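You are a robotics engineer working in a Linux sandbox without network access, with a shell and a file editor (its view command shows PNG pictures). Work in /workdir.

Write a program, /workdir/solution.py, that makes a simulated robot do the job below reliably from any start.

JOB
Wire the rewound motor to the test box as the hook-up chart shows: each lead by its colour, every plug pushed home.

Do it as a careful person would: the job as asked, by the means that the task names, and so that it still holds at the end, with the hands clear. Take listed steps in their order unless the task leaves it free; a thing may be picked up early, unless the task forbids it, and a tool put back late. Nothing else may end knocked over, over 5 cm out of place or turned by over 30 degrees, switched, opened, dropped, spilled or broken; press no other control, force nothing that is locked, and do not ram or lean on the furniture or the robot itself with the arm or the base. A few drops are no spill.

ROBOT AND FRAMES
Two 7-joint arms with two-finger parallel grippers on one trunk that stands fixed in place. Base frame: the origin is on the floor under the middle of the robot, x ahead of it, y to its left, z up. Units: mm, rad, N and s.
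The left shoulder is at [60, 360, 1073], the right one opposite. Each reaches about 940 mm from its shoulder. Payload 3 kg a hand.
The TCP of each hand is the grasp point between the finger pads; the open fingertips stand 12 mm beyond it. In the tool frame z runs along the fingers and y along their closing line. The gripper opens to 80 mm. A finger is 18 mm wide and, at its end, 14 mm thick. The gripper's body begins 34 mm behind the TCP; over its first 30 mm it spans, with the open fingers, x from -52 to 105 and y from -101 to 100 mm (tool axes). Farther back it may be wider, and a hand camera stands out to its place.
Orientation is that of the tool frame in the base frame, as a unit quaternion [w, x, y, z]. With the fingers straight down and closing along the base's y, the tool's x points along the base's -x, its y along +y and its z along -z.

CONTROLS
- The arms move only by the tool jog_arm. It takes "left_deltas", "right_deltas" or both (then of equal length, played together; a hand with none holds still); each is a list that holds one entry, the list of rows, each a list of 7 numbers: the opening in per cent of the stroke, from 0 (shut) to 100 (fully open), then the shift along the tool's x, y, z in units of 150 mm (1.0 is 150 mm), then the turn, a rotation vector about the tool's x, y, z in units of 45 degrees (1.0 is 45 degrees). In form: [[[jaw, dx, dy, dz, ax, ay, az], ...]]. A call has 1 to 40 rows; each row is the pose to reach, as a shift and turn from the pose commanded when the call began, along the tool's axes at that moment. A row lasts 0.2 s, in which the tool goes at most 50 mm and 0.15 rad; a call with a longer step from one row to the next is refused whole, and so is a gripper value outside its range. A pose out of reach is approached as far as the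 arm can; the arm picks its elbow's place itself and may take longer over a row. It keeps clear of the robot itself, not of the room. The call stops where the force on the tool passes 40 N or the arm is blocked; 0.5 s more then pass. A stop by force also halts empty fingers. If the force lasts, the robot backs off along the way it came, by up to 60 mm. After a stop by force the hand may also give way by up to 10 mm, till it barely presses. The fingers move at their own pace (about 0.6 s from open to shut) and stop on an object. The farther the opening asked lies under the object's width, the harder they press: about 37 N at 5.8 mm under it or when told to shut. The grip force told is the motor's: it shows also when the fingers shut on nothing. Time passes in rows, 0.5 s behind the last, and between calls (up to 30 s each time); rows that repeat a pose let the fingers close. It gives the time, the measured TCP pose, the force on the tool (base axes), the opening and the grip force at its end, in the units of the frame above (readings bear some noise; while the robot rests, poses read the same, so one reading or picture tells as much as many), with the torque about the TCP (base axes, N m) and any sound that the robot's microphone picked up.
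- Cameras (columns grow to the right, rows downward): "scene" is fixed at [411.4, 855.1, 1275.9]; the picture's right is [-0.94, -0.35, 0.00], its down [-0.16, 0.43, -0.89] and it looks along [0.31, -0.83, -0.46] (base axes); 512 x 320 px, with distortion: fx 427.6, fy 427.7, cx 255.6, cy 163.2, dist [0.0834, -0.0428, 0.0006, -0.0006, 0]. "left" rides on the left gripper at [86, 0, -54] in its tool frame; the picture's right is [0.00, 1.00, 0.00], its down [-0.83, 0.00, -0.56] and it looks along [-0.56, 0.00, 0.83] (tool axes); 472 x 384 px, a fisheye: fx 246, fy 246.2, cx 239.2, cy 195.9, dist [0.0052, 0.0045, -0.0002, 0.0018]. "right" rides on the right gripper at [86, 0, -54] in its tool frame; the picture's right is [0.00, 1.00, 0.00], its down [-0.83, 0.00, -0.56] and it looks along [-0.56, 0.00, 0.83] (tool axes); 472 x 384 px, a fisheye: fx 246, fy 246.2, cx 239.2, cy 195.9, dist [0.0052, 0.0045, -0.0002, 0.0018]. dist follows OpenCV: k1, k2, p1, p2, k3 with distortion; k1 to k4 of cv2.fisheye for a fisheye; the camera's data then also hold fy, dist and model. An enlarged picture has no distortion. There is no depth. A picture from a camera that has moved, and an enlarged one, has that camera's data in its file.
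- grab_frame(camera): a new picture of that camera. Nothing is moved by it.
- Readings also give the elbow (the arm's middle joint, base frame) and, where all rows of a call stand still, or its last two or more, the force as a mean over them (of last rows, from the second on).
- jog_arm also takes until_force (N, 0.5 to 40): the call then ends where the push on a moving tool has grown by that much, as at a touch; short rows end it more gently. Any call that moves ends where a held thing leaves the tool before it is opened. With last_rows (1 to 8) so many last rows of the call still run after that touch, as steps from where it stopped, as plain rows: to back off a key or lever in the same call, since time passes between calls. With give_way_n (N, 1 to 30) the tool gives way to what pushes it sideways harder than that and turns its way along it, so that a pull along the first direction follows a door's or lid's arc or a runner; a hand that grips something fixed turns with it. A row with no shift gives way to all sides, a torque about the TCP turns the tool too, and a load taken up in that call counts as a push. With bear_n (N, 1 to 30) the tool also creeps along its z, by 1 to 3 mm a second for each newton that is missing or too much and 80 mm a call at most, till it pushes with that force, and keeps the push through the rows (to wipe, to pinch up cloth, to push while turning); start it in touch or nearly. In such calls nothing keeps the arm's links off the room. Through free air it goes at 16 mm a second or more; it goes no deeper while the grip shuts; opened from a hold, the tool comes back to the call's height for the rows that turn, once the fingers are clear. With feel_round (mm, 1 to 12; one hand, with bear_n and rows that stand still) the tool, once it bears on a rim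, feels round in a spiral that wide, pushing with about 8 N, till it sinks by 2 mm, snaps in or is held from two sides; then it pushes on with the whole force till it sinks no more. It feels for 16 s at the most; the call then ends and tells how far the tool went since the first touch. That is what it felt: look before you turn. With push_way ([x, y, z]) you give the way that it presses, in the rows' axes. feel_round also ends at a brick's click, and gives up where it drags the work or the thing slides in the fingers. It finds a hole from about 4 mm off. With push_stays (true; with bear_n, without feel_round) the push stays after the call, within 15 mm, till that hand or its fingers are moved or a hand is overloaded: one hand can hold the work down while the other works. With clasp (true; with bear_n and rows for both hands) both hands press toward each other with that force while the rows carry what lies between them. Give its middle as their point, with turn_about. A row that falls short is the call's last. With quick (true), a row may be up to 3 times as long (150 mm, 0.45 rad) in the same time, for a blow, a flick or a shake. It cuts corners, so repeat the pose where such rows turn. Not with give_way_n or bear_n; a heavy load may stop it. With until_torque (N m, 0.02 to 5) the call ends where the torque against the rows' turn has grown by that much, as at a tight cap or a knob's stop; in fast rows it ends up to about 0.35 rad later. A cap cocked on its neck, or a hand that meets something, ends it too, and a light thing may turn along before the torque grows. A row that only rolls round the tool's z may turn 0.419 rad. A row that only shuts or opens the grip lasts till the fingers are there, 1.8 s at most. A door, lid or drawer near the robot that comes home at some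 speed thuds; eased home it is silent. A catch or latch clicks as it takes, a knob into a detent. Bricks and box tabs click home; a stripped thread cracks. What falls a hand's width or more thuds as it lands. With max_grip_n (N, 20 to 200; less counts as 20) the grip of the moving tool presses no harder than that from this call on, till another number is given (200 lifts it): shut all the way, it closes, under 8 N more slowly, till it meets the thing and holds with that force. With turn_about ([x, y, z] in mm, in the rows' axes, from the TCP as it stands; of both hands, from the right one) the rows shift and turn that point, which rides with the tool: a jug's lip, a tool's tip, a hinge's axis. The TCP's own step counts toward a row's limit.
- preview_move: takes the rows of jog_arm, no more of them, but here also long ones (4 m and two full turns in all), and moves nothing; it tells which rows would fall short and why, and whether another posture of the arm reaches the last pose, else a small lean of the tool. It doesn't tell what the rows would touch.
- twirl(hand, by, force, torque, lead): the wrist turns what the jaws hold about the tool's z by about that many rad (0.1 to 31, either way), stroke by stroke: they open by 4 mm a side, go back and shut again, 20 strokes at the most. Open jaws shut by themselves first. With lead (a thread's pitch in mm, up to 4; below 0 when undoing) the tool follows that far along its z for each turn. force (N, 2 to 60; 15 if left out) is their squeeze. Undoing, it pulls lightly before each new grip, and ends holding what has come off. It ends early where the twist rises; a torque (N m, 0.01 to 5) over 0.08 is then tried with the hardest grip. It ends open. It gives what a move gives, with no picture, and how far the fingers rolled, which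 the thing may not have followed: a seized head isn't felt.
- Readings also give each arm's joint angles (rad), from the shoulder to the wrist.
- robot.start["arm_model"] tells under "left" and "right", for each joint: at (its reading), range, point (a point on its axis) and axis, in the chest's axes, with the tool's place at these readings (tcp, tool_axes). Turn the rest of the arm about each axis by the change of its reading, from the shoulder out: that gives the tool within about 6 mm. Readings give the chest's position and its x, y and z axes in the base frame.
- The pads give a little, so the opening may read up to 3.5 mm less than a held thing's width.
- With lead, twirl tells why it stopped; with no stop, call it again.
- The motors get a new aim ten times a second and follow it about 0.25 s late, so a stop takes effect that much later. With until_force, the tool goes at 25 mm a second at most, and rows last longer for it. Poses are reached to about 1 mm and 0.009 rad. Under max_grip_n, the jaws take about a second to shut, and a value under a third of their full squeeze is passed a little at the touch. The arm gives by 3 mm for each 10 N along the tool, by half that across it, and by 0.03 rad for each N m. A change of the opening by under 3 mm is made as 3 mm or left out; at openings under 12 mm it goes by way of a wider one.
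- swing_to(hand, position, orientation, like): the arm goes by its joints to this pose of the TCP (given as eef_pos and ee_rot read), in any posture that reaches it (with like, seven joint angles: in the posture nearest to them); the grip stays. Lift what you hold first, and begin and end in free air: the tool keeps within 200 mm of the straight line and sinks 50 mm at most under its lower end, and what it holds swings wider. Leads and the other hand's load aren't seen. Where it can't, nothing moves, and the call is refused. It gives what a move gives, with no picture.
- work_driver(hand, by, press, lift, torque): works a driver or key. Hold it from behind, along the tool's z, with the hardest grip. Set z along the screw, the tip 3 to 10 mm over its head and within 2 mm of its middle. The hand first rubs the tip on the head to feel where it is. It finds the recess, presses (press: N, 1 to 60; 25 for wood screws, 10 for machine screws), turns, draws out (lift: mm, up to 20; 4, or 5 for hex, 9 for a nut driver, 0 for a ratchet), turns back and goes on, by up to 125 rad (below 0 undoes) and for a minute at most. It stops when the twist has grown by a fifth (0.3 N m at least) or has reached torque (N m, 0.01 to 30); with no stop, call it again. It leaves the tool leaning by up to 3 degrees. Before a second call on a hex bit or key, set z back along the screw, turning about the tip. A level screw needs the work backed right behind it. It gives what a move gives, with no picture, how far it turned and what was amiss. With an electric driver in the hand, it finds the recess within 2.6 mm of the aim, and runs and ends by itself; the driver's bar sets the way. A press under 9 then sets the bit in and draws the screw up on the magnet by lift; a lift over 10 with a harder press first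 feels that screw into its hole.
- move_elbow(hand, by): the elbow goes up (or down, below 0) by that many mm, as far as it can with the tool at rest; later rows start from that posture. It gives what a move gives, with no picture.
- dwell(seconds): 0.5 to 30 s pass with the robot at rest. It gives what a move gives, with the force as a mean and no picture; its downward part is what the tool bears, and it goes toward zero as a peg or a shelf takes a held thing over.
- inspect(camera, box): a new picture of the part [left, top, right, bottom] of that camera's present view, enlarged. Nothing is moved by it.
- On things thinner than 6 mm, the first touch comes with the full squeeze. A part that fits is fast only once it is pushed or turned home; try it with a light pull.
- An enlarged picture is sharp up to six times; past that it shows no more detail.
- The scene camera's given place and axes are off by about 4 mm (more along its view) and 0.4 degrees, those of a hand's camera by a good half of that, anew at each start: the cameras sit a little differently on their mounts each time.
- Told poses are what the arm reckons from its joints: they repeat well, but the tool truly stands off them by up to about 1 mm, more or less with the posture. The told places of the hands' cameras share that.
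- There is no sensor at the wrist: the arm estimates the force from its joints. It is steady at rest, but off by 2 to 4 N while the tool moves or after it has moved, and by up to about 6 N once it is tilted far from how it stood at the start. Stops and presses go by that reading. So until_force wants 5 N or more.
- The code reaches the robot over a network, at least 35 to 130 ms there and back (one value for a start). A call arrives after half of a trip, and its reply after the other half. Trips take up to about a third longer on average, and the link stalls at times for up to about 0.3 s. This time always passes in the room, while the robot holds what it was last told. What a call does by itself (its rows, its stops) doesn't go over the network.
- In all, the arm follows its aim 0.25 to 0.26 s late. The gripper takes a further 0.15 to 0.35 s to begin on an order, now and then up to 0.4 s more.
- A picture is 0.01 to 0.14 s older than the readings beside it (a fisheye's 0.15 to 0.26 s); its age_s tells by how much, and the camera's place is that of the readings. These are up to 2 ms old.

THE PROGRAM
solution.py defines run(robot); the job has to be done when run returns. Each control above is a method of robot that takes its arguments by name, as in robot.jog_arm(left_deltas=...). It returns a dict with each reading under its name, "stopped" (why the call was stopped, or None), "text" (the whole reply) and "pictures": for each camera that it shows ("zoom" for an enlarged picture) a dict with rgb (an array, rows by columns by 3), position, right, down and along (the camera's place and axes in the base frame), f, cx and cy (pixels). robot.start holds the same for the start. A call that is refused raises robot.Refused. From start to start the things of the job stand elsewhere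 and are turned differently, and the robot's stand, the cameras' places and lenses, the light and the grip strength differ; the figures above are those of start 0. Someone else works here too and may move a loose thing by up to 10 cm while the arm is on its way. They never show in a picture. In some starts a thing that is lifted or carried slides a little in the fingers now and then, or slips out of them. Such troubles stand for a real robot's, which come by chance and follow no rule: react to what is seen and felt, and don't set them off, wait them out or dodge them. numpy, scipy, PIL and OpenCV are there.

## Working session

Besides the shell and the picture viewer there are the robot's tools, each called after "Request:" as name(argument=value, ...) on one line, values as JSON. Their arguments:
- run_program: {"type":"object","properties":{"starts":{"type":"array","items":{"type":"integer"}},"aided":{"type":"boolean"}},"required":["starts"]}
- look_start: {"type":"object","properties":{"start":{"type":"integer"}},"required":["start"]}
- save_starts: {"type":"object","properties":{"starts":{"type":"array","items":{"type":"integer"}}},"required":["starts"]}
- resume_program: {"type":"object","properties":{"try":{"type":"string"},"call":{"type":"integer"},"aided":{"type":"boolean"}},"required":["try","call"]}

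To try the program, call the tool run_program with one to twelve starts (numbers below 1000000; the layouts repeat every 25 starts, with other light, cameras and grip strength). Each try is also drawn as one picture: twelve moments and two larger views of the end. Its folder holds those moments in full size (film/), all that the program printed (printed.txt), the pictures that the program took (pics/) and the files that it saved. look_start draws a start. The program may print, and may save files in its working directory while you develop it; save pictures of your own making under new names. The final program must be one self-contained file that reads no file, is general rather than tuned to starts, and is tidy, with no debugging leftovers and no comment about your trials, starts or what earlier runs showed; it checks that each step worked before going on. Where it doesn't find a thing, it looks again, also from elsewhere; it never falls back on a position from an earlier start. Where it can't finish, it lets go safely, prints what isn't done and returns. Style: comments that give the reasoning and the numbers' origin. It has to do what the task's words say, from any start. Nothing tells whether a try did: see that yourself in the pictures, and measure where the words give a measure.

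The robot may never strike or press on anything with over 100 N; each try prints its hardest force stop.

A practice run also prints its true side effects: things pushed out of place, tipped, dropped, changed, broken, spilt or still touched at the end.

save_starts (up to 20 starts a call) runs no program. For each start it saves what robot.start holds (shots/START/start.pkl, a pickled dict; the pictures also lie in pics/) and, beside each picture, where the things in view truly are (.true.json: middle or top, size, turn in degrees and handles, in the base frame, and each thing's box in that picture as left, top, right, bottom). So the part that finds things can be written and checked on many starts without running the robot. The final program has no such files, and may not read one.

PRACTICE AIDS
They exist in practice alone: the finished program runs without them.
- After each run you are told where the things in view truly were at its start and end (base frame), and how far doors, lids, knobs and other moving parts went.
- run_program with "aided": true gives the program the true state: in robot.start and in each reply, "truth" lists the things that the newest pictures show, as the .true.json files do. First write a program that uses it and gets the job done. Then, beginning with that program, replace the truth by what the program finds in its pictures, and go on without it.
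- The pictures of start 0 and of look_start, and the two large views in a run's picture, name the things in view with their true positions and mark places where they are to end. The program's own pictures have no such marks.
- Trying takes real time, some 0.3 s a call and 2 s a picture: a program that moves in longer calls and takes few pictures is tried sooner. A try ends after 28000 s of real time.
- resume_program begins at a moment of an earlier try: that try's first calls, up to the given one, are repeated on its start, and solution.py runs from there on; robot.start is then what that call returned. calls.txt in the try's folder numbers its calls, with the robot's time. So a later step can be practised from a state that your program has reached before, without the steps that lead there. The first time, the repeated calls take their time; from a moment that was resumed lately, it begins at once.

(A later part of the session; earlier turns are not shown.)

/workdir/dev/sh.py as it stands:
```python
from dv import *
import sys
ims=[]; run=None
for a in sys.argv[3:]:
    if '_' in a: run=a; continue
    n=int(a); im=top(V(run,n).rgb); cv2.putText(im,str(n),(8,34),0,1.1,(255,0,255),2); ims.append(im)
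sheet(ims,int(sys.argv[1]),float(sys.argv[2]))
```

Request:
run_program(starts=[184,209,234,179,186,182])

```text
start 184: the program ran to its end; ended at 2308 s after 1204 calls; force stops 0; side effects: none; picture: runs/064_start184/film.png
truly, at the start (base frame, mm): red test lead middle [693.0, 185.0, 722.0]; red plug middle [622.0, 106.0, 726.0], turned 2.0 degrees; red plug middle [661.0, 85.0, 726.0], turned 123.0 degrees; blue test lead middle [666.0, -407.0, 723.0]; blue plug middle [617.0, -314.0, 726.0], turned -175.0 degrees; blue plug middle [659.0, -302.0, 726.0], turned 127.0 degrees; yellow test lead middle [759.0, 246.0, 724.0]; yellow plug middle [732.0, 144.0, 726.0], turned -15.0 degrees; yellow plug middle [775.0, 141.0, 726.0], turned 1.0 degrees; black test lead middle [749.0, -403.0, 723.0]; black plug middle [734.0, -299.0, 726.0], turned 165.0 degrees; black plug middle [778.0, -302.0, 726.0], turned 5.0 degrees; green test lead middle [827.0, 213.0, 722.0]; green plug middle [828.0, 107.0, 726.0], turned 20.0 degrees; green plug middle [871.0, 118.0, 726.0], turned -178.0 degrees; white test lead middle [824.0, -411.0, 723.0]
truly, at the end (base frame, mm): red test lead middle [796.0, 12.0, 827.0]; red plug middle [697.0, 0.0, 772.0], turned 136.0 degrees; red plug middle [812.0, -40.0, 772.0], turned 152.0 degrees; blue test lead middle [777.0, -106.0, 837.0]; blue plug middle [697.0, -40.0, 772.0], turned 60.0 degrees; blue plug middle [812.0, -200.0, 772.0], turned 12.0 degrees; yellow test lead middle [741.0, -138.0, 782.0]; yellow plug middle [697.0, -80.0, 772.0], turned -26.0 degrees; yellow plug middle [812.0, -120.0, 772.0], turned 83.0 degrees; black test lead middle [782.0, -116.0, 838.0]; black plug middle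 [812.0, -80.0, 772.0], turned 5.0 degrees; black plug middle [697.0, -120.0, 772.0], turned -157.0 degrees; green test lead middle [747.0, -52.0, 815.0]; green plug middle [812.0, 0.0, 772.0], turned 163.0 degrees; green plug middle [697.0, -161.0, 774.0], turned -7.0 degrees; white test lead middle [766.0, -192.0, 857.0]
icture 213 right t 2169.1
   held [-0.41  0.32  0.04 -0.08  0.17  0.01] q 2.7 tip [-42.87   1.22   4.56]
   hole touch [-0.69  0.04 -1.62] tip moved [-0.02 -0.43  0.41] tilt [-0. -0. -1.] reach 43.4
   poke 0.0 0 [ 0.1  -0.67 -4.67] [-2.3  0.7  2.4]
   steepen 0
   press 14 0 [ -0.    -0.25 -11.82] [-2.1  0.7 11.1] 11.2
    heard: snap
   press 18 0 [ -0.76  -0.37 -15.51] [-4.   0.8 12.4] 11.2
   press 20 1 [ -0.8   -0.17 -16.37] [-3.6  1.3 20. ] 11.2
   press 22 2 [ -1.2   -0.47 -18.37] [-3.4  1.1 20.4] 11.2
   DATA right 0 sized [ -1.89  -0.44 -20.  ] touch [ -1.2   -0.47 -18.37] leap 6.95
===== red 0 True
   picture 214 left t 2212.9
   picture 215 left t 2214.6
search red [778.39 127.03 724.6 ] [<red [785.5 119.9 724.6] yaw 139 dip -0 s 0.92>]
   pick left <red [785.5 119.9 724.6] yaw 139 dip -0 s 0.92> <grip -90 skew 0 open 26>
   picture 216 left t 2227.1
   close <red [781.8 115.7 724.6] yaw 139 dip -0 s 0.93>
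   picture 217 left t 2229.7
   close <red [781.8 115.6 724.6] yaw 139 dip -0 s 0.92>
   gripped 11.6 z 0.5 [ 0.13  1.25  0.34  0.99 -0.4   0.96 -3.38]
   prior [-37.99   0.     8.07] [-1.  0.  0.]
   picture 218 left t 2247.9
   picture 219 left t 2249.6
   picture 220 left t 2251.5
   held [ 6.07 -2.02 -2.55  1.06  0.09 -0.  ] q 3.43 tip [-44.05   1.94   9.99]
   picture 221 left t 2254.7
   socket [-2.62  2.54  0.61] clear 0.55
   stopped left [689.7  -4.4 800.6] stopped in row 14 (left hand): the force on the tool changed by as much as was asked; the commanded pose now lies on the row's line, as far along as the tool got [-2.   1.9  0.3]
   picture 222 left t 2259.9
   held [-0.16 -0.12  0.09  0.01  0.07  0.  ] q 2.21 tip [-43.89   2.01   9.89]
   hole touch [-1.03  0.07 -2.29] tip moved [0.1  0.07 0.16] tilt [ 0. -0. -1.] reach 42.0
   poke 0.0 0 [ 0.18 -0.07 -4.26] [-2.5  2.8  2.2]
   steepen 0
   press 14 0 [  0.09  -0.07 -11.5 ] [-1.8  1.2 10.1] 11.2
   press 18 0 [ -0.43  -0.39 -14.27] [-1.8  1.9 13.1] 11.2
    heard: snap
   press 20 1 [ -0.46  -0.05 -15.93] [-1.6  0.7 18.5] 11.2
   press 22 2 [ -1.08   0.05 -16.3 ] [-4.   2.3 18.9] 11.2
   DATA left 0 sized [ -2.12   0.12 -18.59] touch [ -1.08   0.05 -16.3 ] leap 4.43
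   picture 223 right t 2302.2
   picture 224 right t 2303.9
check [ 0.01 -0.04 -0.1  -0.03 -0.17  0.09 -0.21 -0.2   0.07 -0.28 -0.13 -0.19] [-0.09 -0.24 -0.3   0.08 -0.15  0.08 -0.24 -0.31  0.1  -0.49 -0.13 -0.23] [0, 0]
All twelve plugs have snapped home.
DONE 12 [[1, 1, 1, 1, 1, 1], [1, 1, 1, 1, 1, 1]] 2305.3 2307.7

start 209: the program ran to its end; ended at 1604 s after 859 calls; force stops 1, the hardest at 51 N; side effects: none; picture: runs/064_start209/film.png
truly, at the start (base frame, mm): red test lead middle [693.0, 185.0, 722.0]; red plug middle [622.0, 106.0, 726.0], turned 2.0 degrees; red plug middle [661.0, 85.0, 726.0], turned 123.0 degrees; blue test lead middle [666.0, -407.0, 723.0]; blue plug middle [617.0, -314.0, 726.0], turned -175.0 degrees; blue plug middle [659.0, -302.0, 726.0], turned 127.0 degrees; yellow test lead middle [759.0, 246.0, 724.0]; yellow plug middle [732.0, 144.0, 726.0], turned -15.0 degrees; yellow plug middle [775.0, 141.0, 726.0], turned 1.0 degrees; black test lead middle [749.0, -403.0, 723.0]; black plug middle [734.0, -299.0, 726.0], turned 165.0 degrees; black plug middle [778.0, -302.0, 726.0], turned 5.0 degrees; green test lead middle [827.0, 213.0, 722.0]; green plug middle [828.0, 107.0, 726.0], turned 20.0 degrees; green plug middle [871.0, 118.0, 726.0], turned -178.0 degrees; white test lead middle [824.0, -411.0, 723.0]
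truly, at the end (base frame, mm): red test lead middle [787.0, 3.0, 789.0]; red plug middle [812.0, -40.0, 772.0], turned 152.0 degrees; red plug middle [697.0, 0.0, 772.0], turned -45.0 degrees; blue test lead middle [755.0, -143.0, 800.0]; blue plug middle [812.0, -200.0, 772.0], turned 10.0 degrees; blue plug middle [697.0, -40.0, 772.0], turned -115.0 degrees; yellow test lead middle [774.0, -140.0, 791.0]; yellow plug middle [697.0, -80.0, 772.0], turned 24.0 degrees; yellow plug middle [812.0, -120.0, 772.0], turned 67.0 degrees; black test lead middle [759.0, -62.0, 808.0]; black plug middle [812.0, -80.0, 772.0], turned 11.0 degrees; black plug middle [697.0, -120.0, 772.0], turned 151.0 degrees; green test lead middle [758.0, -63.0, 796.0]; green plug middle [812.0, 0.0, 772.0], turned 154.0 degrees; green plug middle [697.0, -160.0, 772.0], turned -64.0 degrees; white test lead middle [787.0, -205.0, 790.0]
 20. ] 11.4
   stopped right [ 687.6 -200.3  779.3] stopped in row 10 (right hand): the force on the tool passed its limit at 51 N (the readings are from after the stop); the commanded pose is now the measured one [  7.2   2.9 -12.7]
   press 24 3 [  3.25  -0.01 -19.85] [ -6.7  -0.5 -10.8] 11.6
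   DATA right 0 sized [  2.11   0.04 -22.09] touch [  3.25  -0.01 -19.85] leap 4.41
   stopped right [ 666.  -200.   779.9] stopped in row 7 (right hand): the force on the tool changed by as much as was asked; the commanded pose now lies on the row's line, as far along as the tool got [-1.1  1.9  1.9]
===== red 0 True
   picture 165 left t 1501.6
   picture 166 left t 1503.4
search red [740.86 116.72 724.5 ] [<red [740.9 116.7 724.5] yaw 130 dip -0 s 0.94>]
   pick left <red [740.9 116.7 724.5] yaw 130 dip -0 s 0.94> <grip -90 skew 0 open 26>
   picture 167 left t 1516.6
   close <red [736.1 112.8 724.5] yaw 130 dip -0 s 0.96>
   picture 168 left t 1519.3
   close <red [736.2 112.9 724.5] yaw 129 dip -0 s 0.95>
   gripped 11.6 z 1.0 [-0.07  1.16  0.59  1.31 -0.72  0.88 -3.33]
   prior [-37.93   0.     8.5 ] [-1. -0.  0.]
   picture 169 left t 1538.1
   picture 170 left t 1540.7
   picture 171 left t 1542.9
   held [ 1.24 -3.1   0.54  1.56 -0.21  0.  ] q 3.88 tip [-39.15   3.25   7.03]
   picture 172 left t 1547.6
   socket [-2.71  4.89  2.76] clear 0.62
   stopped left [688.2  -5.1 797.1] stopped in row 15 (left hand): the force on the tool changed by as much as was asked; the commanded pose now lies on the row's line, as far along as the tool got [1.2 0.4 0.5]
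   picture 173 left t 1553.0
   held [-0.05  0.02 -0.07  0.02  0.13  0.  ] q 2.78 tip [-39.1    3.16   7.09]
   hole touch [-1.42  0.16 -3.05] tip moved [-0.06 -0.09  0.05] tilt [ 0. -0. -1.] reach 38.6
   poke 0.0 0 [ 0.28 -0.27 -4.5 ] [-0.1  1.5  4.4]
   steepen 0
   press 14 0 [ -0.12  -0.4  -10.37] [ 0.5 -0.2  9. ] 11.4
   press 18 0 [ -0.14  -0.25 -12.85] [-2.1  1.  15.1] 11.6
    heard: snap
   press 20 1 [ -0.34  -0.19 -16.02] [-3.3  2.6 16.4] 11.4
   press 22 2 [ -0.66  -0.14 -16.19] [-1.   1.  23.1] 11.4
   DATA left 0 sized [ -2.07   0.02 -19.24] touch [ -0.66  -0.14 -16.19] leap 5.64
   picture 174 right t 1597.1
   picture 175 right t 1598.9
check [ 0.13  0.21  0.11  0.15 -0.01  0.26 -0.22 -0.32 -0.05 -0.5  -0.16 -0.2 ] [-0.12 -0.19 -0.29  0.17 -0.03  0.15 -0.28 -0.24  0.   -0.49 -0.14 -0.19] [0, 0]
All twelve plugs have snapped home.
DONE 12 [[1, 1, 1, 1, 1, 1], [1, 1, 1, 1, 1, 1]] 1600.5 1604.4

start 234: the program ran to its end; ended at 1825 s after 988 calls; force stops 2, the hardest at 52 N; side effects: none; picture: runs/064_start234/film.png
truly, at the start (base frame, mm): red test lead middle [693.0, 185.0, 722.0]; red plug middle [622.0, 106.0, 726.0], turned 2.0 degrees; red plug middle [660.0, 85.0, 726.0], turned 123.0 degrees; blue test lead middle [666.0, -407.0, 723.0]; blue plug middle [617.0, -314.0, 726.0], turned -175.0 degrees; blue plug middle [659.0, -302.0, 726.0], turned 127.0 degrees; yellow test lead middle [759.0, 246.0, 724.0]; yellow plug middle [732.0, 145.0, 726.0], turned -15.0 degrees; yellow plug middle [775.0, 141.0, 726.0], turned 1.0 degrees; black test lead middle [749.0, -403.0, 723.0]; black plug middle [735.0, -299.0, 726.0], turned 165.0 degrees; black plug middle [778.0, -302.0, 726.0], turned 5.0 degrees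; green test lead middle [827.0, 213.0, 722.0]; green plug middle [828.0, 107.0, 726.0], turned 20.0 degrees; green plug middle [871.0, 118.0, 726.0], turned -178.0 degrees; white test lead middle [825.0, -411.0, 723.0]
truly, at the end (base frame, mm): red test lead middle [786.0, 4.0, 789.0]; red plug middle [812.0, -40.0, 772.0], turned 152.0 degrees; red plug middle [697.0, 0.0, 772.0], turned -45.0 degrees; blue test lead middle [762.0, -134.0, 788.0]; blue plug middle [812.0, -200.0, 772.0], turned -43.0 degrees; blue plug middle [697.0, -40.0, 772.0], turned -118.0 degrees; yellow test lead middle [765.0, -133.0, 790.0]; yellow plug middle [697.0, -80.0, 772.0], turned -9.0 degrees; yellow plug middle [812.0, -120.0, 772.0], turned -152.0 degrees; black test lead middle [750.0, -65.0, 811.0]; black plug middle [812.0, -80.0, 772.0], turned 17.0 degrees; black plug middle [697.0, -120.0, 772.0], turned 175.0 degrees; green test lead middle [774.0, -83.0, 829.0]; green plug middle [812.0, 0.0, 772.0], turned 152.0 degrees; green plug middle [697.0, -160.0, 772.0], turned -89.0 degrees; white test lead middle [755.0, -176.0, 857.0]
1.2
   press 20 1 [ -1.12   0.22 -14.22] [-4.1 -1.1 14.4] 11.2
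    heard: snap
   stopped right [ 688.6 -200.5  779.8] stopped in row 16 (right hand): the force on the tool passed its limit at 52 N (the readings are from after the stop); the commanded pose is now the measured one [-0.1 -1.7 -1.1]
   press 22 2 [  0.22   0.09 -17.8 ] [-2.1 -0.9 -0.9] 11.2
   DATA right 0 sized [ -0.97   0.02 -20.3 ] touch [  0.22   0.09 -17.8 ] leap 6.38
   stopped right [ 669.9 -200.2  779. ] stopped in row 6 (right hand): the force on the tool changed by as much as was asked; the commanded pose now lies on the row's line, as far along as the tool got [-0.9 -2.   3.7]
===== red 0 True
   picture 181 left t 1734.1
   picture 182 left t 1735.8
search red [743.92 113.65 724.5 ] [<red [744.3 112.1 724.5] yaw 132 dip -0 s 0.93>]
   pick left <red [744.3 112.1 724.5] yaw 132 dip -0 s 0.93> <grip -90 skew 0 open 26>
   picture 183 left t 1748.8
   close <red [739.1 107.4 724.5] yaw 131 dip -0 s 0.95>
   picture 184 left t 1751.3
   close <red [739.1 107.5 724.5] yaw 131 dip -0 s 0.93>
   gripped 11.2 z 0.4 [ 0.07  1.11  0.39  1.29 -0.48  0.83 -3.4 ]
   prior [-39.15   0.     7.93] [-1.  0.  0.]
   picture 185 left t 1769.5
   picture 186 left t 1771.1
   picture 187 left t 1772.9
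   held [ 1.69 -3.73  2.88  4.76  0.24 -0.  ] q 3.19 tip [-40.72   3.65   2.12]
   picture 188 left t 1776.0
   socket [2.86 2.55 2.71] clear 0.71
   stopped left [687.9  -5.3 798.8] stopped in row 14 (left hand): the force on the tool changed by as much as was asked; the commanded pose now lies on the row's line, as far along as the tool got [-0.8 -1.1 -1.4]
   picture 189 left t 1781.0
   held [ 0.38  0.25 -0.04  0.03 -0.18 -0.  ] q 2.49 tip [-41.11   3.52   2.12]
   hole touch [-1.42  0.13 -3.19] tip moved [-0.03 -0.13 -0.38] tilt [ 0.  0. -1.] reach 40.3
   poke 0.0 0 [ 0.06 -0.79 -4.2 ] [-1.1  0.8  3.6]
   steepen 0
   press 14 0 [ -0.17  -0.8  -12.28] [-0.9  0.7  8.7] 11.2
    heard: snap
   press 18 0 [ -0.67  -0.86 -16.05] [-2.8  3.6 12.8] 11.2
   press 20 1 [ -0.81  -0.8  -16.11] [-0.8  1.9 23. ] 11.2
   DATA left 0 sized [ -2.22  -0.67 -19.3 ] touch [ -0.81  -0.8  -16.11] leap 6.95
   picture 190 left t 1816.6
   picture 191 left t 1818.3
check [ 0.1   0.11 -0.01  0.11 -0.03  0.05 -0.13 -0.03  0.03 -0.3   0.05 -0.32] [ 0.03 -0.07  0.    0.1  -0.04  0.02 -0.11 -0.25  0.16 -0.18 -0.16 -0.11] [0, 0]
All twelve plugs have snapped home.
DONE 12 [[1, 1, 1, 1, 1, 1], [1, 1, 1, 1, 1, 1]] 1823.6 1824.6

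start 179: the program ran to its end; ended at 2309 s after 1231 calls; force stops 0; side effects: none; picture: runs/064_start179/film.png
truly, at the start (base frame, mm): red test lead middle [677.0, 349.0, 724.0]; red plug middle [608.0, 272.0, 726.0], turned 154.0 degrees; red plug middle [646.0, 247.0, 726.0], turned 147.0 degrees; blue test lead middle [595.0, -289.0, 722.0]; blue plug middle [611.0, -185.0, 726.0], turned -21.0 degrees; blue plug middle [652.0, -201.0, 726.0], turned 103.0 degrees; yellow test lead middle [703.0, 346.0, 724.0]; yellow plug middle [719.0, 244.0, 726.0], turned 17.0 degrees; yellow plug middle [759.0, 255.0, 726.0], turned 23.0 degrees; black test lead middle [740.0, -337.0, 723.0]; black plug middle [703.0, -238.0, 726.0], turned 179.0 degrees; black plug middle [746.0, -232.0, 726.0], turned 17.0 degrees; green test lead middle [822.0, 326.0, 722.0]; green plug middle [812.0, 221.0, 726.0], turned 12.0 degrees; green plug middle [855.0, 226.0, 726.0], turned -180.0 degrees; white test lead middle [812.0, -381.0, 723.0]
truly, at the end (base frame, mm): red test lead middle [785.0, 88.0, 793.0]; red plug middle [812.0, 60.0, 772.0], turned 170.0 degrees; red plug middle [697.0, 100.0, 772.0], turned 45.0 degrees; blue test lead middle [757.0, -42.0, 804.0]; blue plug middle [812.0, -100.0, 772.0], turned 17.0 degrees; blue plug middle [697.0, 60.0, 772.0], turned -118.0 degrees; yellow test lead middle [764.0, 38.0, 797.0]; yellow plug middle [812.0, -20.0, 772.0], turned 174.0 degrees; yellow plug middle [697.0, 20.0, 772.0], turned -151.0 degrees; black test lead middle [786.0, -38.0, 802.0]; black plug middle [812.0, 20.0, 772.0], turned 10.0 degrees; black plug middle [697.0, -20.0, 772.0], turned -155.0 degrees; green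 test lead middle [764.0, 38.0, 791.0]; green plug middle [812.0, 100.0, 772.0], turned 169.0 degrees; green plug middle [697.0, -60.0, 772.0], turned -70.0 degrees; white test lead middle [788.0, -104.0, 788.0]
 [-0.  0. -1.] reach 41.1
   poke 0.0 0 [ 0.07  0.26 -4.43] [-3.   1.9  1.8]
   steepen 0
   press 14 0 [  0.16   0.48 -12.11] [-1.7  1.7 11.1] 11.3
    heard: snap
   press 18 0 [ -0.21   0.36 -15.97] [-5.2  2.3 10.7] 11.3
   press 20 1 [ -0.98   0.32 -17.2 ] [-3.6  2.3 21. ] 11.3
   DATA left 0 sized [ -2.42   0.32 -20.23] touch [ -0.98   0.32 -17.2 ] leap 6.66
   picture 213 right t 2199.0
   picture 214 right t 2200.6
check [-0.   -0.12  1.    0.05 -0.12  0.2  -0.19 -0.21  0.03 -0.36 -0.04 -0.1 ] [-0.15 -0.27  1.    0.12 -0.15  0.09 -0.18 -0.34  0.   -0.31 -0.01 -0.11] [0, 0]
===== yellow 0 True
   picture 215 left t 2212.4
   picture 216 left t 2214.0
search yellow [709.57 184.8  724.6 ] [<yellow [681.4 211.7 724.6] yaw 129 dip -0 s 0.94>]
   pick left <yellow [681.4 211.7 724.6] yaw 129 dip -0 s 0.94> <grip -90 skew 0 open 26>
   picture 217 left t 2226.1
   close <yellow [680.5 211.  724.6] yaw 130 dip -0 s 0.97>
   picture 218 left t 2228.6
   close <yellow [681.1 211.5 724.6] yaw 130 dip -0 s 0.95>
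   gripped 11.4 z 0.4 [-0.37  1.01  0.66  1.72 -0.88  0.74 -3.27]
   prior [-38.17  -0.     7.9 ] [-1. -0.  0.]
   picture 219 left t 2246.4
   picture 220 left t 2248.2
   picture 221 left t 2250.7
   held [-1.9  -0.72  1.3  -1.33  0.33  0.01] q 3.32 tip [-36.26   0.52   7.44]
   picture 222 left t 2253.8
   socket [-3.41  0.15  3.39] clear 0.55
   stopped left [691.4  15.1 798.4] stopped in row 12 (left hand): the force on the tool changed by as much as was asked; the commanded pose now lies on the row's line, as far along as the tool got [ 3.1 -3.4  1.6]
   picture 223 left t 2258.1
   held [-1.01 -0.23  0.44  0.17 -0.08  0.  ] q 2.81 tip [-35.26   0.8    6.87]
   hole touch [ 0.42 -0.    0.99] tip moved [0.55 0.27 1.01] tilt [ 0.  0. -1.] reach 39.8
   poke 0.0 0 [ 0.15 -0.4  -4.05] [-0.3  1.4  3.7]
   steepen 0
   press 14 0 [-0.5  -0.3  -9.81] [0.7 1.9 8.5] 11.3
   press 18 0 [ -0.25  -0.32 -11.86] [ 1.   0.8 17.3] 11.3
    heard: snap
   press 20 1 [ -0.25  -0.02 -14.96] [-0.1  1.3 14.1] 11.3
   press 22 2 [ -0.35  -0.1  -16.54] [-0.1  1.4 19.4] 11.3
   DATA left 0 sized [  0.07  -0.1  -15.55] touch [ -0.35  -0.1  -16.54] leap 5.15
   picture 224 right t 2301.7
   picture 225 right t 2303.3
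check [-0.03 -0.05 -0.09  0.04 -0.13  0.18 -0.16 -0.23  0.07 -0.34 -0.04 -0.16] [-0.17 -0.24 -0.15  0.05 -0.14  0.07 -0.25 -0.32  0.11 -0.33 -0.   -0.14] [0, 0]
All twelve plugs have snapped home.
DONE 12 [[1, 1, 1, 1, 1, 1], [1, 1, 1, 1, 1, 1]] 2304.9 2309.1

start 186: the program ran to its end; ended at 7827 s after 5615 calls; force stops 0; side effects: test yellow lead a on the floor; test yellow lead b on the floor; picture: runs/064_start186/film.png
truly, at the start (base frame, mm): red test lead middle [658.0, 232.0, 723.0]; red plug middle [616.0, 132.0, 726.0], turned -8.0 degrees; red plug middle [658.0, 131.0, 726.0], turned 145.0 degrees; blue test lead middle [608.0, -467.0, 723.0]; blue plug middle [616.0, -362.0, 726.0], turned 152.0 degrees; blue plug middle [658.0, -374.0, 726.0], turned 96.0 degrees; yellow test lead middle [735.0, 208.0, 722.0]; yellow plug middle [709.0, 106.0, 726.0], turned 4.0 degrees; yellow plug middle [753.0, 105.0, 726.0], turned 168.0 degrees; black test lead middle [731.0, -425.0, 723.0]; black plug middle [719.0, -320.0, 726.0], turned 164.0 degrees; black plug middle [763.0, -325.0, 726.0], turned 3.0 degrees; green test lead middle [752.0, 281.0, 724.0]; green plug middle [741.0, 174.0, 726.0], turned 2.0 degrees; green plug middle [790.0, 184.0, 726.0], turned 10.0 degrees; white test lead middle [876.0, -411.0, 723.0]
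truly, at the end (base frame, mm): red test lead middle [791.0, 10.0, 793.0]; red plug middle [812.0, -40.0, 772.0], turned -9.0 degrees; red plug middle [697.0, 0.0, 772.0], turned -103.0 degrees; blue test lead middle [773.0, -112.0, 837.0]; blue plug middle [812.0, -200.0, 772.0], turned 12.0 degrees; blue plug middle [697.0, -40.0, 772.0], turned -76.0 degrees; yellow test lead middle [524.0, -25.0, 21.0]; yellow plug middle [514.0, 105.0, 9.0], turned 100.0 degrees; yellow plug middle [589.0, -98.0, 6.0], turned 154.0 degrees; black test lead middle [767.0, -118.0, 837.0]; black plug middle [812.0, -80.0, 772.0], turned 8.0 degrees; black plug middle [697.0, -120.0, 772.0], turned -171.0 degrees; green test lead middle [785.0, -109.0, 825.0]; green plug middle [697.0, -160.0, 772.0], turned 136.0 degrees; green plug middle [812.0, 0.0, 772.0], turned 162.0 degrees; white test lead middle [787.0, -203.0, 789.0]
 161.63 718.9 ] []
   picture 1692 right t 7673.9
   picture 1693 right t 7675.6
search yellow [728.81 -98.37 718.9 ] []
   picture 1694 left t 7684.6
   picture 1695 left t 7686.2
search yellow [878.81 -68.37 718.9 ] []
   picture 1696 left t 7692.4
   picture 1697 left t 7694.0
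search yellow [758.81 421.63 718.9 ] []
   picture 1698 right t 7701.0
   picture 1699 right t 7702.6
search yellow [ 758.81 -358.37  718.9 ] []
   picture 1700 right t 7707.5
   picture 1701 right t 7709.1
search yellow [ 758.81 -618.37  718.9 ] []
With the yellow lead, no part of the yellow lead is within reach; looking again.
===== yellow 1 True
   picture 1702 left t 7715.7
   picture 1703 left t 7717.3
search yellow [608.81  71.63 724.9 ] []
   picture 1704 left t 7719.9
   picture 1705 left t 7721.5
search yellow [758.81 161.63 718.9 ] []
   picture 1706 right t 7729.6
   picture 1707 right t 7731.0
search yellow [728.81 -98.37 718.9 ] []
   picture 1708 left t 7740.0
   picture 1709 left t 7741.6
search yellow [878.81 -68.37 718.9 ] []
   picture 1710 left t 7747.6
   picture 1711 left t 7749.2
search yellow [758.81 421.63 718.9 ] []
   picture 1712 right t 7755.9
   picture 1713 right t 7757.5
search yellow [ 758.81 -358.37  718.9 ] []
   picture 1714 right t 7760.7
   picture 1715 right t 7762.3
search yellow [ 758.81 -618.37  718.9 ] []
   picture 1716 left t 7767.5
   picture 1717 left t 7769.1
search yellow [608.81  71.63 724.9 ] []
   picture 1718 left t 7772.1
   picture 1719 left t 7773.7
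search yellow [758.81 161.63 718.9 ] []
   picture 1720 right t 7781.0
   picture 1721 right t 7782.6
search yellow [728.81 -98.37 718.9 ] []
   picture 1722 left t 7790.3
   picture 1723 left t 7791.9
search yellow [878.81 -68.37 718.9 ] []
   picture 1724 left t 7796.5
   picture 1725 left t 7798.1
search yellow [758.81 421.63 718.9 ] []
   picture 1726 right t 7804.5
   picture 1727 right t 7806.1
search yellow [ 758.81 -358.37  718.9 ] []
   picture 1728 right t 7809.7
   picture 1729 right t 7811.3
search yellow [ 758.81 -618.37  718.9 ] []
With the yellow lead, no part of the yellow lead is within reach; looking again.
   picture 1730 left t 7818.2
   picture 1731 left t 7819.8
check [-0.25 -0.26  1.    0.17  0.09  0.15 -0.25 -0.45 -0.13  1.    0.16 -0.31] [-0.24 -0.23  1.    0.1  -0.03  0.1  -0.25 -0.32 -0.03  1.   -0.13 -0.25] [0, 0]
Not done: the yellow lead in test socket 3, the yellow lead in motor socket 4.
DONE 10 [[1, 1, 0, 1, 1, 1], [1, 1, 1, 0, 1, 1]] 7824.7 7826.7

start 182: the program ran to its end; ended at 1309 s after 719 calls; force stops 0; side effects: none; picture: runs/064_start182/film.png
truly, at the start (base frame, mm): red test lead middle [536.0, 359.0, 722.0]; red plug middle [571.0, 260.0, 726.0], turned -149.0 degrees; red plug middle [608.0, 282.0, 726.0], turned -150.0 degrees; blue test lead middle [574.0, -314.0, 723.0]; blue plug middle [545.0, -213.0, 726.0], turned 173.0 degrees; blue plug middle [589.0, -210.0, 726.0], turned 116.0 degrees; yellow test lead middle [742.0, 278.0, 722.0]; yellow plug middle [676.0, 197.0, 726.0], turned -23.0 degrees; yellow plug middle [715.0, 177.0, 726.0], turned 145.0 degrees; black test lead middle [675.0, -349.0, 723.0]; black plug middle [650.0, -246.0, 726.0], turned 172.0 degrees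; black plug middle [694.0, -245.0, 726.0], turned 10.0 degrees; green test lead middle [892.0, 244.0, 722.0]; green plug middle [848.0, 148.0, 726.0], turned -7.0 degrees; green plug middle [891.0, 139.0, 726.0], turned 161.0 degrees; white test lead middle [794.0, -360.0, 723.0]
truly, at the end (base frame, mm): red test lead middle [737.0, 103.0, 789.0]; red plug middle [762.0, 60.0, 772.0], turned 151.0 degrees; red plug middle [647.0, 100.0, 772.0], turned -48.0 degrees; blue test lead middle [722.0, -15.0, 834.0]; blue plug middle [762.0, -100.0, 772.0], turned 17.0 degrees; blue plug middle [647.0, 60.0, 772.0], turned -64.0 degrees; yellow test lead middle [730.0, 14.0, 848.0]; yellow plug middle [762.0, -20.0, 772.0], turned 171.0 degrees; yellow plug middle [647.0, 20.0, 772.0], turned -5.0 degrees; black test lead middle [740.0, -39.0, 817.0]; black plug middle [762.0, 20.0, 772.0], turned 9.0 degrees; black plug middle [647.0, -20.0, 772.0], turned 161.0 degrees; green test lead middle [717.0, 22.0, 834.0]; green plug middle [762.0, 100.0, 772.0], turned 153.0 degrees; green plug middle [647.0, -60.0, 772.0], turned -99.0 degrees; white test lead middle [738.0, -103.0, 790.0]
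 -0.2]
   picture 128 right t 1171.0
   held [ 0.69 -0.61 -0.35 -0.08  0.49 -0.  ] q 3.18 tip [-36.7   -0.03   2.62]
   hole touch [-0.78 -0.05 -1.89] tip moved [-0.41  0.29 -0.68] tilt [-0.   -0.01 -1.  ] reach 38.6
   poke 0.0 0 [ 0.16  0.15 -4.91] [-1.3  0.2  3.7]
   steepen 0
   press 14 0 [  0.15   0.45 -11.59] [-1.7 -1.1 10.5] 11.1
    heard: snap
   press 18 0 [ -0.15   0.2  -14.47] [-1.9 -2.8 13.1] 11.1
   press 20 1 [ -0.16   0.55 -16.15] [ 0.9 -1.3 22.1] 11.1
   press 22 2 [ -0.36   0.56 -16.35] [-1.8 -1.3 19. ] 11.1
   DATA right 0 sized [ -1.14   0.52 -18.24] touch [ -0.36   0.56 -16.35] leap 5.27
===== red 0 True
   picture 129 left t 1215.2
   picture 130 left t 1216.9
search red [688.58 208.01 724.7 ] [<red [689.5 206.  724.7] yaw 132 dip -0 s 0.95>]
   pick left <red [689.5 206.  724.7] yaw 132 dip -0 s 0.95> <grip -90 skew 0 open 26>
   picture 131 left t 1228.8
   close <red [692.5 208.8 724.7] yaw 132 dip -0 s 0.96>
   picture 132 left t 1231.5
   close <red [692.4 208.6 724.7] yaw 131 dip -0 s 0.93>
   gripped 11.3 z 0.3 [-0.35  1.03  0.65  1.66 -0.86  0.76 -3.26]
   prior [-38.2   0.    7.9] [-1. -0.  0.]
   picture 133 left t 1250.1
   picture 134 left t 1251.8
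   picture 135 left t 1253.8
   held [3.07 2.49 2.57 1.3  0.06 0.  ] q 3.73 tip [-41.26  -2.53   4.52]
   picture 136 left t 1256.9
   socket [ 0.62 -3.04  3.89] clear 0.7
   stopped left [639.   95.  800.6] stopped in row 14 (left hand): the force on the tool changed by as much as was asked; the commanded pose now lies on the row's line, as far along as the tool got [ 1.4 -2.7 -0.5]
   picture 137 left t 1261.8
   held [-5.61 -0.22  2.67  0.05  0.08 -0.  ] q 2.84 tip [-35.6   -2.22   1.95]
   hole touch [1.01 0.1  2.45] tip moved [2.69 0.3  5.61] tilt [ 0. -0. -1.] reach 41.9
   poke 0.0 0 [ 0.49 -0.31 -4.49] [0.7 1.5 2.6]
   steepen 0
   press 14 0 [ -0.05  -0.37 -10.47] [ 2.2 -1.2 11.1] 11.3
   press 18 0 [  0.19  -0.32 -11.86] [ 2.7 -1.7 16.8] 11.3
    heard: snap
   press 20 1 [ -0.31  -0.62 -15.36] [-0.1 -0.4 12.7] 11.3
   press 22 2 [ -0.61  -0.62 -19.06] [-1.2  0.3 17.4] 11.3
   DATA left 0 sized [  0.41  -0.52 -16.61] touch [ -0.61  -0.62 -19.06] leap 4.89
   picture 138 left t 1302.1
   picture 139 left t 1303.8
check [-0.02  0.01 -0.03  0.23  0.19  0.2  -0.21 -0.3  -0.06 -0.32 -0.18 -0.05] [-0.14 -0.06 -0.09  0.11 -0.01  0.15 -0.2  -0.38 -0.07 -0.5   0.28 -0.15] [0, 0]
All twelve plugs have snapped home.
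DONE 12 [[1, 1, 1, 1, 1, 1], [1, 1, 1, 1, 1, 1]] 1307.9 1308.8
```

```bash
cd /workdir/dev; rm -f /workdir/runs/064_start186/v[0-9][0-9][0-9][0-9].pkl /workdir/runs/064_start186/v[3-9][0-9][0-9].pkl; W=300 ./lg2.sh 064_start186 2 9; python3 sh.py 4 0.5 064_start186 21 22 23 24 25 26 27 28
```

```text
[9] black 1 False | s [<[722 -321 724] yaw 84 s 0.89>, <[766 -325 724] yaw 83 s 0.83>] | pick right <black [722 -321 724] yaw 84 s 0.89> <grip 44 skew 0 open 26> | rest <black [743 -295 724] yaw -128 s 1.00> way -108 low 14.0 | IN right clear 0.59 misses 0 press 22 err [1.28 0.13 -16.11] leap 4.96 r
[18] black 0 False | s [<[760 -299 724] yaw -136 s 0.81>] | ready right (<black [760 -299 724] yaw -136 s 0.81>, <grip -90 skew 0 open 26>) | 
[20] yellow 1 False | s [<[707 108 724] yaw -89 s 0.89>, <[752 107 724] yaw -95 s 0.84>] | s [<[706 242 720] yaw 80 s 0.98>, <[704 184 720] yaw 100 s 0.98>, <[762 200 720] yaw 80 s 0.98>, <[758 166 720] yaw 80 s 0.97>, <[708 142 720] yaw 90 s 0.96>, <[762 254 720] yaw 110 s 0.95>, <[756 136 720] yaw
[26] yellow 1 False | s [<[672 158 724] yaw -96 s 0.93>, <[747 284 733] yaw -46 s 0.85>, <[636 306 751] yaw -165 s 0.66>] | s [<[676 200 720] yaw 90 s 0.95>, <[676 286 720] yaw 100 s 0.95>, <[678 242 720] yaw 90 s 0.91>, <[634 318 720] yaw 10 s 0.84>, <[666 330 720] yaw 30 s 0.61>, <[672 170 720] ya
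    [32] ! With the yellow lead, no posture reaches the place; looking again. 
[32] yellow 1 False | s [<[668 157 724] yaw -88 s 0.91>, <[707 233 724] yaw -108 s 0.88>] | move to <yellow [608 251 724] yaw 90 s 1.00> | pick left <yellow [668 157 724] yaw -88 s 0.91> <grip -65 skew 0 open 26> | 
[36] yellow 1 False | s [<[717 230 724] yaw -53 s 0.82>, <[608 264 737] yaw 115 s 0.76>] | move to <yellow [608 221 724] yaw 90 s 1.00> | pick left <yellow [608 264 737] yaw 115 s 0.76> <grip 65 skew 0 open 26> | 
[40] yellow 1 False | s [<[714 220 724] yaw -25 s 0.82>, <[605 228 741] yaw 92 s 0.78>] | pick right <yellow [605 228 741] yaw 92 s 0.78> <grip 44 skew 0 open 26> | rest <yellow [790 -345 724] yaw -116 s 1.00> way -96 low 14.0 | 
```

View /workdir/dev/m1.png

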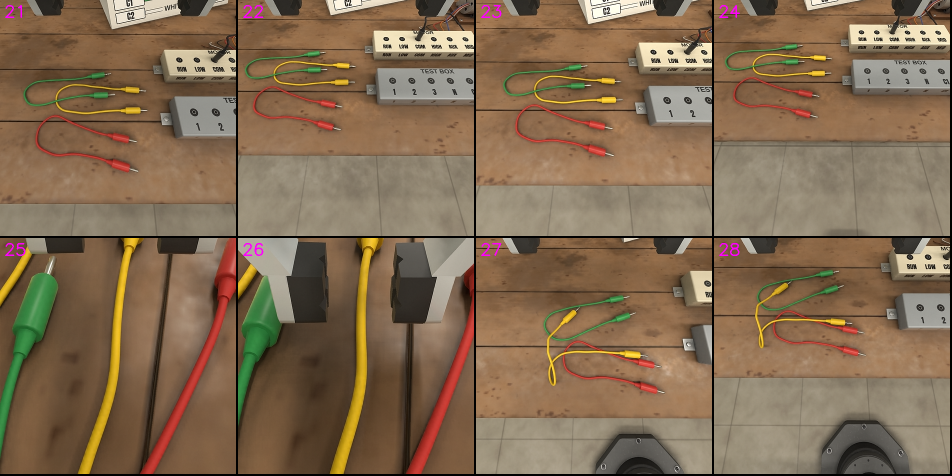

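```bash
cd /workdir/dev && f=/workdir/runs/064_start186/printed.txt; grep -m1 "^touch" $f; awk '/picture 41 /,/picture 56 /' $f | cut -c1-230; python3 sh.py 4 0.5 064_start186 41 43 44 45 46 47 48 49
```

```text
touch 758.9 seen [698.81 -98.37 763.3 ]
   picture 41 left t 368.9
   picture 42 left t 370.5
search yellow [608.81 221.63 724.9 ] [<yellow [714.6 220.6 724.9] yaw -25 dip -0 s 0.82>, <yellow [605.  228.  741.1] yaw 92 dip 0 s 0.78>]
   pick right <yellow [605.  228.  741.1] yaw 92 dip 0 s 0.78> <grip 44 skew 0 open 26>
   picture 43 right t 380.4
   close <yellow [610.3 227.9 741.1] yaw 89 dip 0 s 0.90>
   picture 44 right t 382.9
   close <yellow [609.2 228.  741.1] yaw 88 dip 0 s 0.91>
   gripped 11.2 z -1.11 [0.66 1.15 0.18 1.25 1.18 0.44 1.27]
   prior [27.04  0.   30.43] [0.7  0.   0.72]
   rest <yellow [ 790.  -345.2  724.9] yaw -116 dip -0 s 1.00> way -96.0 low 14.0
   trailed [-1.85  0.65 -0.7 ] [ 0.29  0.91  0.11  1.71  0.35 -0.23 -0.38]
   picture 45 right t 421.4
   picture 46 right t 422.5
   picture 47 right t 423.5
   held [ 0.31  2.81 -7.34 -0.57 -1.   -0.  ] q 3.87 tip [21.73  2.13 36.03]
   picture 48 right t 426.4
   socket [ 4.41 -1.69  5.  ] clear 0.59
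   stopped right [ 803.8 -127.4  803.8] stopped in row 13 (right hand): the force on the tool changed by as much as was asked; the commanded pose now lies on the row's line, as far along as the tool got [-1.1 -0.1  1.1]
   picture 49 right t 430.7
   held [-0.06 -0.5  -0.48 -0.12 -0.09 -0.  ] q 4.38 tip [21.27  1.58 36.37]
   hole touch [-2.1  -0.03 -1.41] tip moved [-0.56  0.56  0.04] tilt [ 0.03  0.   -1.  ] reach 44.9
    miss [ 0.08  0.65 -0.48] [ 1.29 -0.55  9.4 ]
    miss [-1.09  0.63 -0.58] [ 1.07 -0.26 10.3 ]
    miss [ 1.43  0.32 -0.49] [ 0.24 -0.82 10.5 ]
    miss [-2.3   0.23 -0.79] [ 0.63 -3.07 11.8 ]
    miss [ 1.91  0.44 -0.68] [-0.4  -1.77 11.  ]
    miss [-3.09  0.78 -1.2 ] [-1.11 -0.78  8.3 ]
    miss [-4.48  0.05 -1.12] [ 2.11 -0.94  8.6 ]
    miss [ 3.69  0.89 -1.42] [ 3.86 -2.92  9.7 ]
    miss [-0.91  1.23 -1.6 ] [ 1.05 -2.79  6.3 ]
    miss [ 0.5  -0.52 -1.8 ] [-1.19  1.15  8.1 ]
    miss [-0.4  -0.72 -1.89] [ 0.3 -1.9  9.3]
    miss [ 0.83  1.15 -2.01] [-2.32 -1.21  5.  ]
   picture 50 right t 465.3
   picture 51 right t 467.2
   picture 52 right t 469.1
   held [-0.77  0.36 -2.14 -0.29  0.81  0.  ] q 4.6 tip [19.07  2.49 37.42]
   picture 53 right t 471.6
   socket [ 4.08 -1.65  5.06] clear 0.59
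   stopped right [ 799.3 -120.3  801.9] stopped in row 15 (right hand): the force on the tool changed by as much as was asked; the commanded pose now lies on the row's line, as far along as the tool got [ 2.4 -1.6  0.6]
   picture 54 right t 476.4
   held [-0.43 -0.02 -1.58 -0.21  0.09  0.01] q 4.34 tip [17.54  2.57 38.28]
   hole touch [-2.1  -0.08 -2.36] tip moved [-1.73 -0.06  0.37] tilt [ 0.03 -0.   -1.  ] reach 43.0
    miss [ 0.05 -0.39 -0.29] [ 1.64 -0.78  9.  ]
    miss [-1.15  0.36 -0.18] [ 1.96 -0.15  8.8 ]
    miss [ 1.51  0.16 -0.89] [ 3.03 -0.73  8.7 ]
    miss [-2.14  0.06 -1.21] [ 5.59 -0.34  9.2 ]
    miss [ 2.5   0.28 -1.3 ] [ 3.47 -0.67  8.4 ]
    miss [-2.89  0.12 -1.93] [ 6.77 -0.    8.2 ]
    miss [-4.36  0.09 -2.31] [ 1.5 -2.1  8.2]
    miss [ 3.79 -0.27 -2.5 ] [ 2.12 -0.31  5.6 ]
    miss [-0.3   0.84 -2.52] [ 3.6 -0.6  9.1]
    miss [ 0.75 -1.33 -2.62] [ 3.19 -0.89  7.1 ]
    miss [-0.44 -0.81 -2.62] [ 2.05 -0.18  4.6 ]
    miss [ 0.84  1.05 -3.01] [ 3.38 -0.32  6.9 ]
With the yellow lead, the plug did not go into its socket; looking again.
===== yellow 1 False
   picture 55 right t 541.6
   picture 56 right t 543.2
```

View /workdir/dev/m1.png

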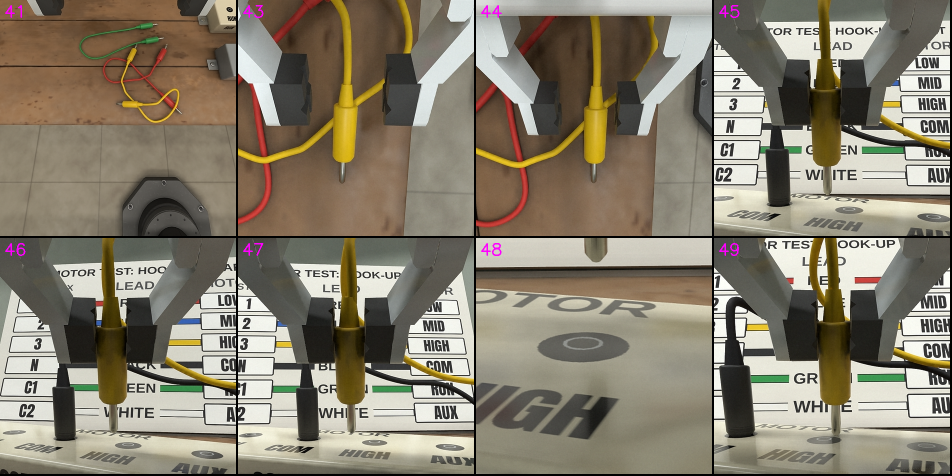

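```bash
cd /workdir/dev && f=/workdir/runs/064_start184/printed.txt; awk '/===== green 0 True/,/===== white 0 True/' $f | grep -v "picture\|prior" | cut -c1-150 | tail -22; for s in 209 234; do echo; f=/workdir/runs/064_start$s/printed.txt; grep -B16 "passed its limit" $f | grep -v "picture\|prior\|changed by" | cut -c1-150; done
```

```text
   socket [2.09 1.93 2.31] clear 0.43
   socket [1.62 2.06 1.64] clear 0.38
   stopped right [ 689.1 -164.7  798.5] stopped in row 13 (right hand): the force on the tool changed by as much as was asked; the commanded pose now 
   held [-0.76 -0.38  0.44  0.07 -0.23  0.01] q 2.39 tip [-38.08   1.7    4.7 ]
   hole touch [-0.16  0.05 -0.41] tip moved [0.49 0.52 0.76] tilt [ 0.  0. -1.] reach 39.9
   poke 0.0 0 [ 0.08  0.16 -3.98] [-1.9  1.4  3.8]
   steepen 0
   press 14 0 [-0.24  0.06 -9.94] [-1.4  0.6 10.4] 11.2
   press 18 0 [ -0.35   0.15 -11.43] [ 1.2 -0.3 17.8] 11.2
   press 20 1 [ -0.25   0.15 -13.03] [ 1.  -0.3 18.5] 11.2
   press 22 2 [ -1.06   0.19 -13.59] [-2.9 -1.  19. ] 11.6
   press 24 3 [ -0.87   0.19 -16.18] [-2.6 -0.5 19.8] 11.6
   press 26 4 [ -1.47   0.09 -19.58] [-2.5 -1.4 18.9] 11.6
   DATA right 0 sized [ -1.64   0.14 -19.99] touch [ -1.47   0.09 -19.58] leap None
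   stopped right [ 692.6 -160.1  801.5] stopped in row 18 (right hand): the force on the tool changed by as much as was asked; the commanded pose now 
   press 16 2 [ -3.8   -1.43 -14.22] [ 1.5  0.3 20.3] 6.5
   press 20 4 [ -3.9   -1.33 -14.42] [ 1.1  0.7 19.2] 6.5
   press 24 4 [ -3.73  -1.29 -14.5 ] [ 1.3  0.  25. ] 6.5
   press 27 3 [ -3.71  -1.37 -14.69] [ 2.  -0.2 26.5] 6.5
    heard: snap
   press 30 3 [ -4.26  -0.99 -14.87] [ 3.3  1.1 29.6] 6.5
===== white 0 True

   held [ 0.68 -1.49  2.22  6.29 -0.14  0.  ] q 3.2 tip [-39.37   1.62   1.56]
   socket [-0.18  2.4   4.13] clear 0.64
   held [-0.35  0.34  0.18 -0.01 -0.18  0.01] q 3.11 tip [-39.     1.39   1.43]
   hole touch [-1.14  0.05 -2.24] tip moved [ 0.17 -0.24  0.35] tilt [-0.  0. -1.] reach 40.5
   poke 0.0 0 [ 0.28  0.16 -4.2 ] [ 0.6 -2.3  2.9]
   steepen 0
   press 14 0 [  0.36  -0.09 -10.06] [ 1.7 -1.1 10.8] 11.4
   press 18 0 [  0.18  -0.09 -11.62] [ 2.1 -0.3 17.8] 11.4
   press 20 1 [ -0.05  -0.09 -13.64] [-0.9 -0.1 15.1] 11.4
    heard: snap
   press 22 2 [ -0.36  -0.09 -16.02] [-1.1  0.1 20. ] 11.4
   stopped right [ 687.6 -200.3  779.3] stopped in row 10 (right hand): the force on the tool passed its limit at 51 N (the readings are from after th

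   DATA right 1 sized [  0.1    0.19 -16.55] touch [  1.46   0.19 -15.78] leap 5.79
===== blue 0 False
search blue [ 764.56 -344.75  724.5 ] [<blue [ 768.4 -345.6  724.5] yaw -131 dip -0 s 0.89>]
   ready right (<blue [ 768.4 -345.6  724.5] yaw -131 dip -0 s 0.89>, <grip -90 skew 0 open 26>)
===== blue 0 True
search blue [ 768.36 -345.64  724.5 ] [<blue [ 768.1 -345.6  724.5] yaw -132 dip -0 s 0.88>]
   pick right <blue [ 768.1 -345.6  724.5] yaw -132 dip -0 s 0.88> <grip -90 skew 0 open 26>
   close <blue [ 766.1 -343.9  724.5] yaw -131 dip -0 s 0.96>
   close <blue [ 766.2 -343.9  724.5] yaw -131 dip -0 s 0.91>
   stopped right [ 771.9 -338.3  737.1] stopped in row 5 (right hand): the force on the tool passed its limit at 40 N (the readings are from after the
--
   held [-1.21  0.77  3.28  6.29 -0.06  0.  ] q 2.63 tip [-37.19  -0.7    0.59]
   socket [ 3.62 -2.11  4.12] clear 0.57
   held [ 0.55  0.13 -0.12 -0.19 -0.17  0.01] q 3.3 tip [-37.77  -0.73   0.77]
   hole touch [-1.18 -0.06 -2.49] tip moved [-0.23 -0.03 -0.55] tilt [-0.  0. -1.] reach 39.1
   poke 0.0 0 [ 0.03 -0.02 -4.73] [-3.3 -1.1  5. ]
   steepen 0
   press 14 0 [ -0.46  -0.08 -11.03] [-2.  -1.8 12.8] 11.2
   press 18 0 [ -0.56  -0.08 -11.43] [-3.7 -1.2 18.1] 11.2
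   press 20 1 [ -1.12   0.22 -14.22] [-4.1 -1.1 14.4] 11.2
    heard: snap
   stopped right [ 688.6 -200.5  779.8] stopped in row 16 (right hand): the force on the tool passed its limit at 52 N (the readings are from after th
```

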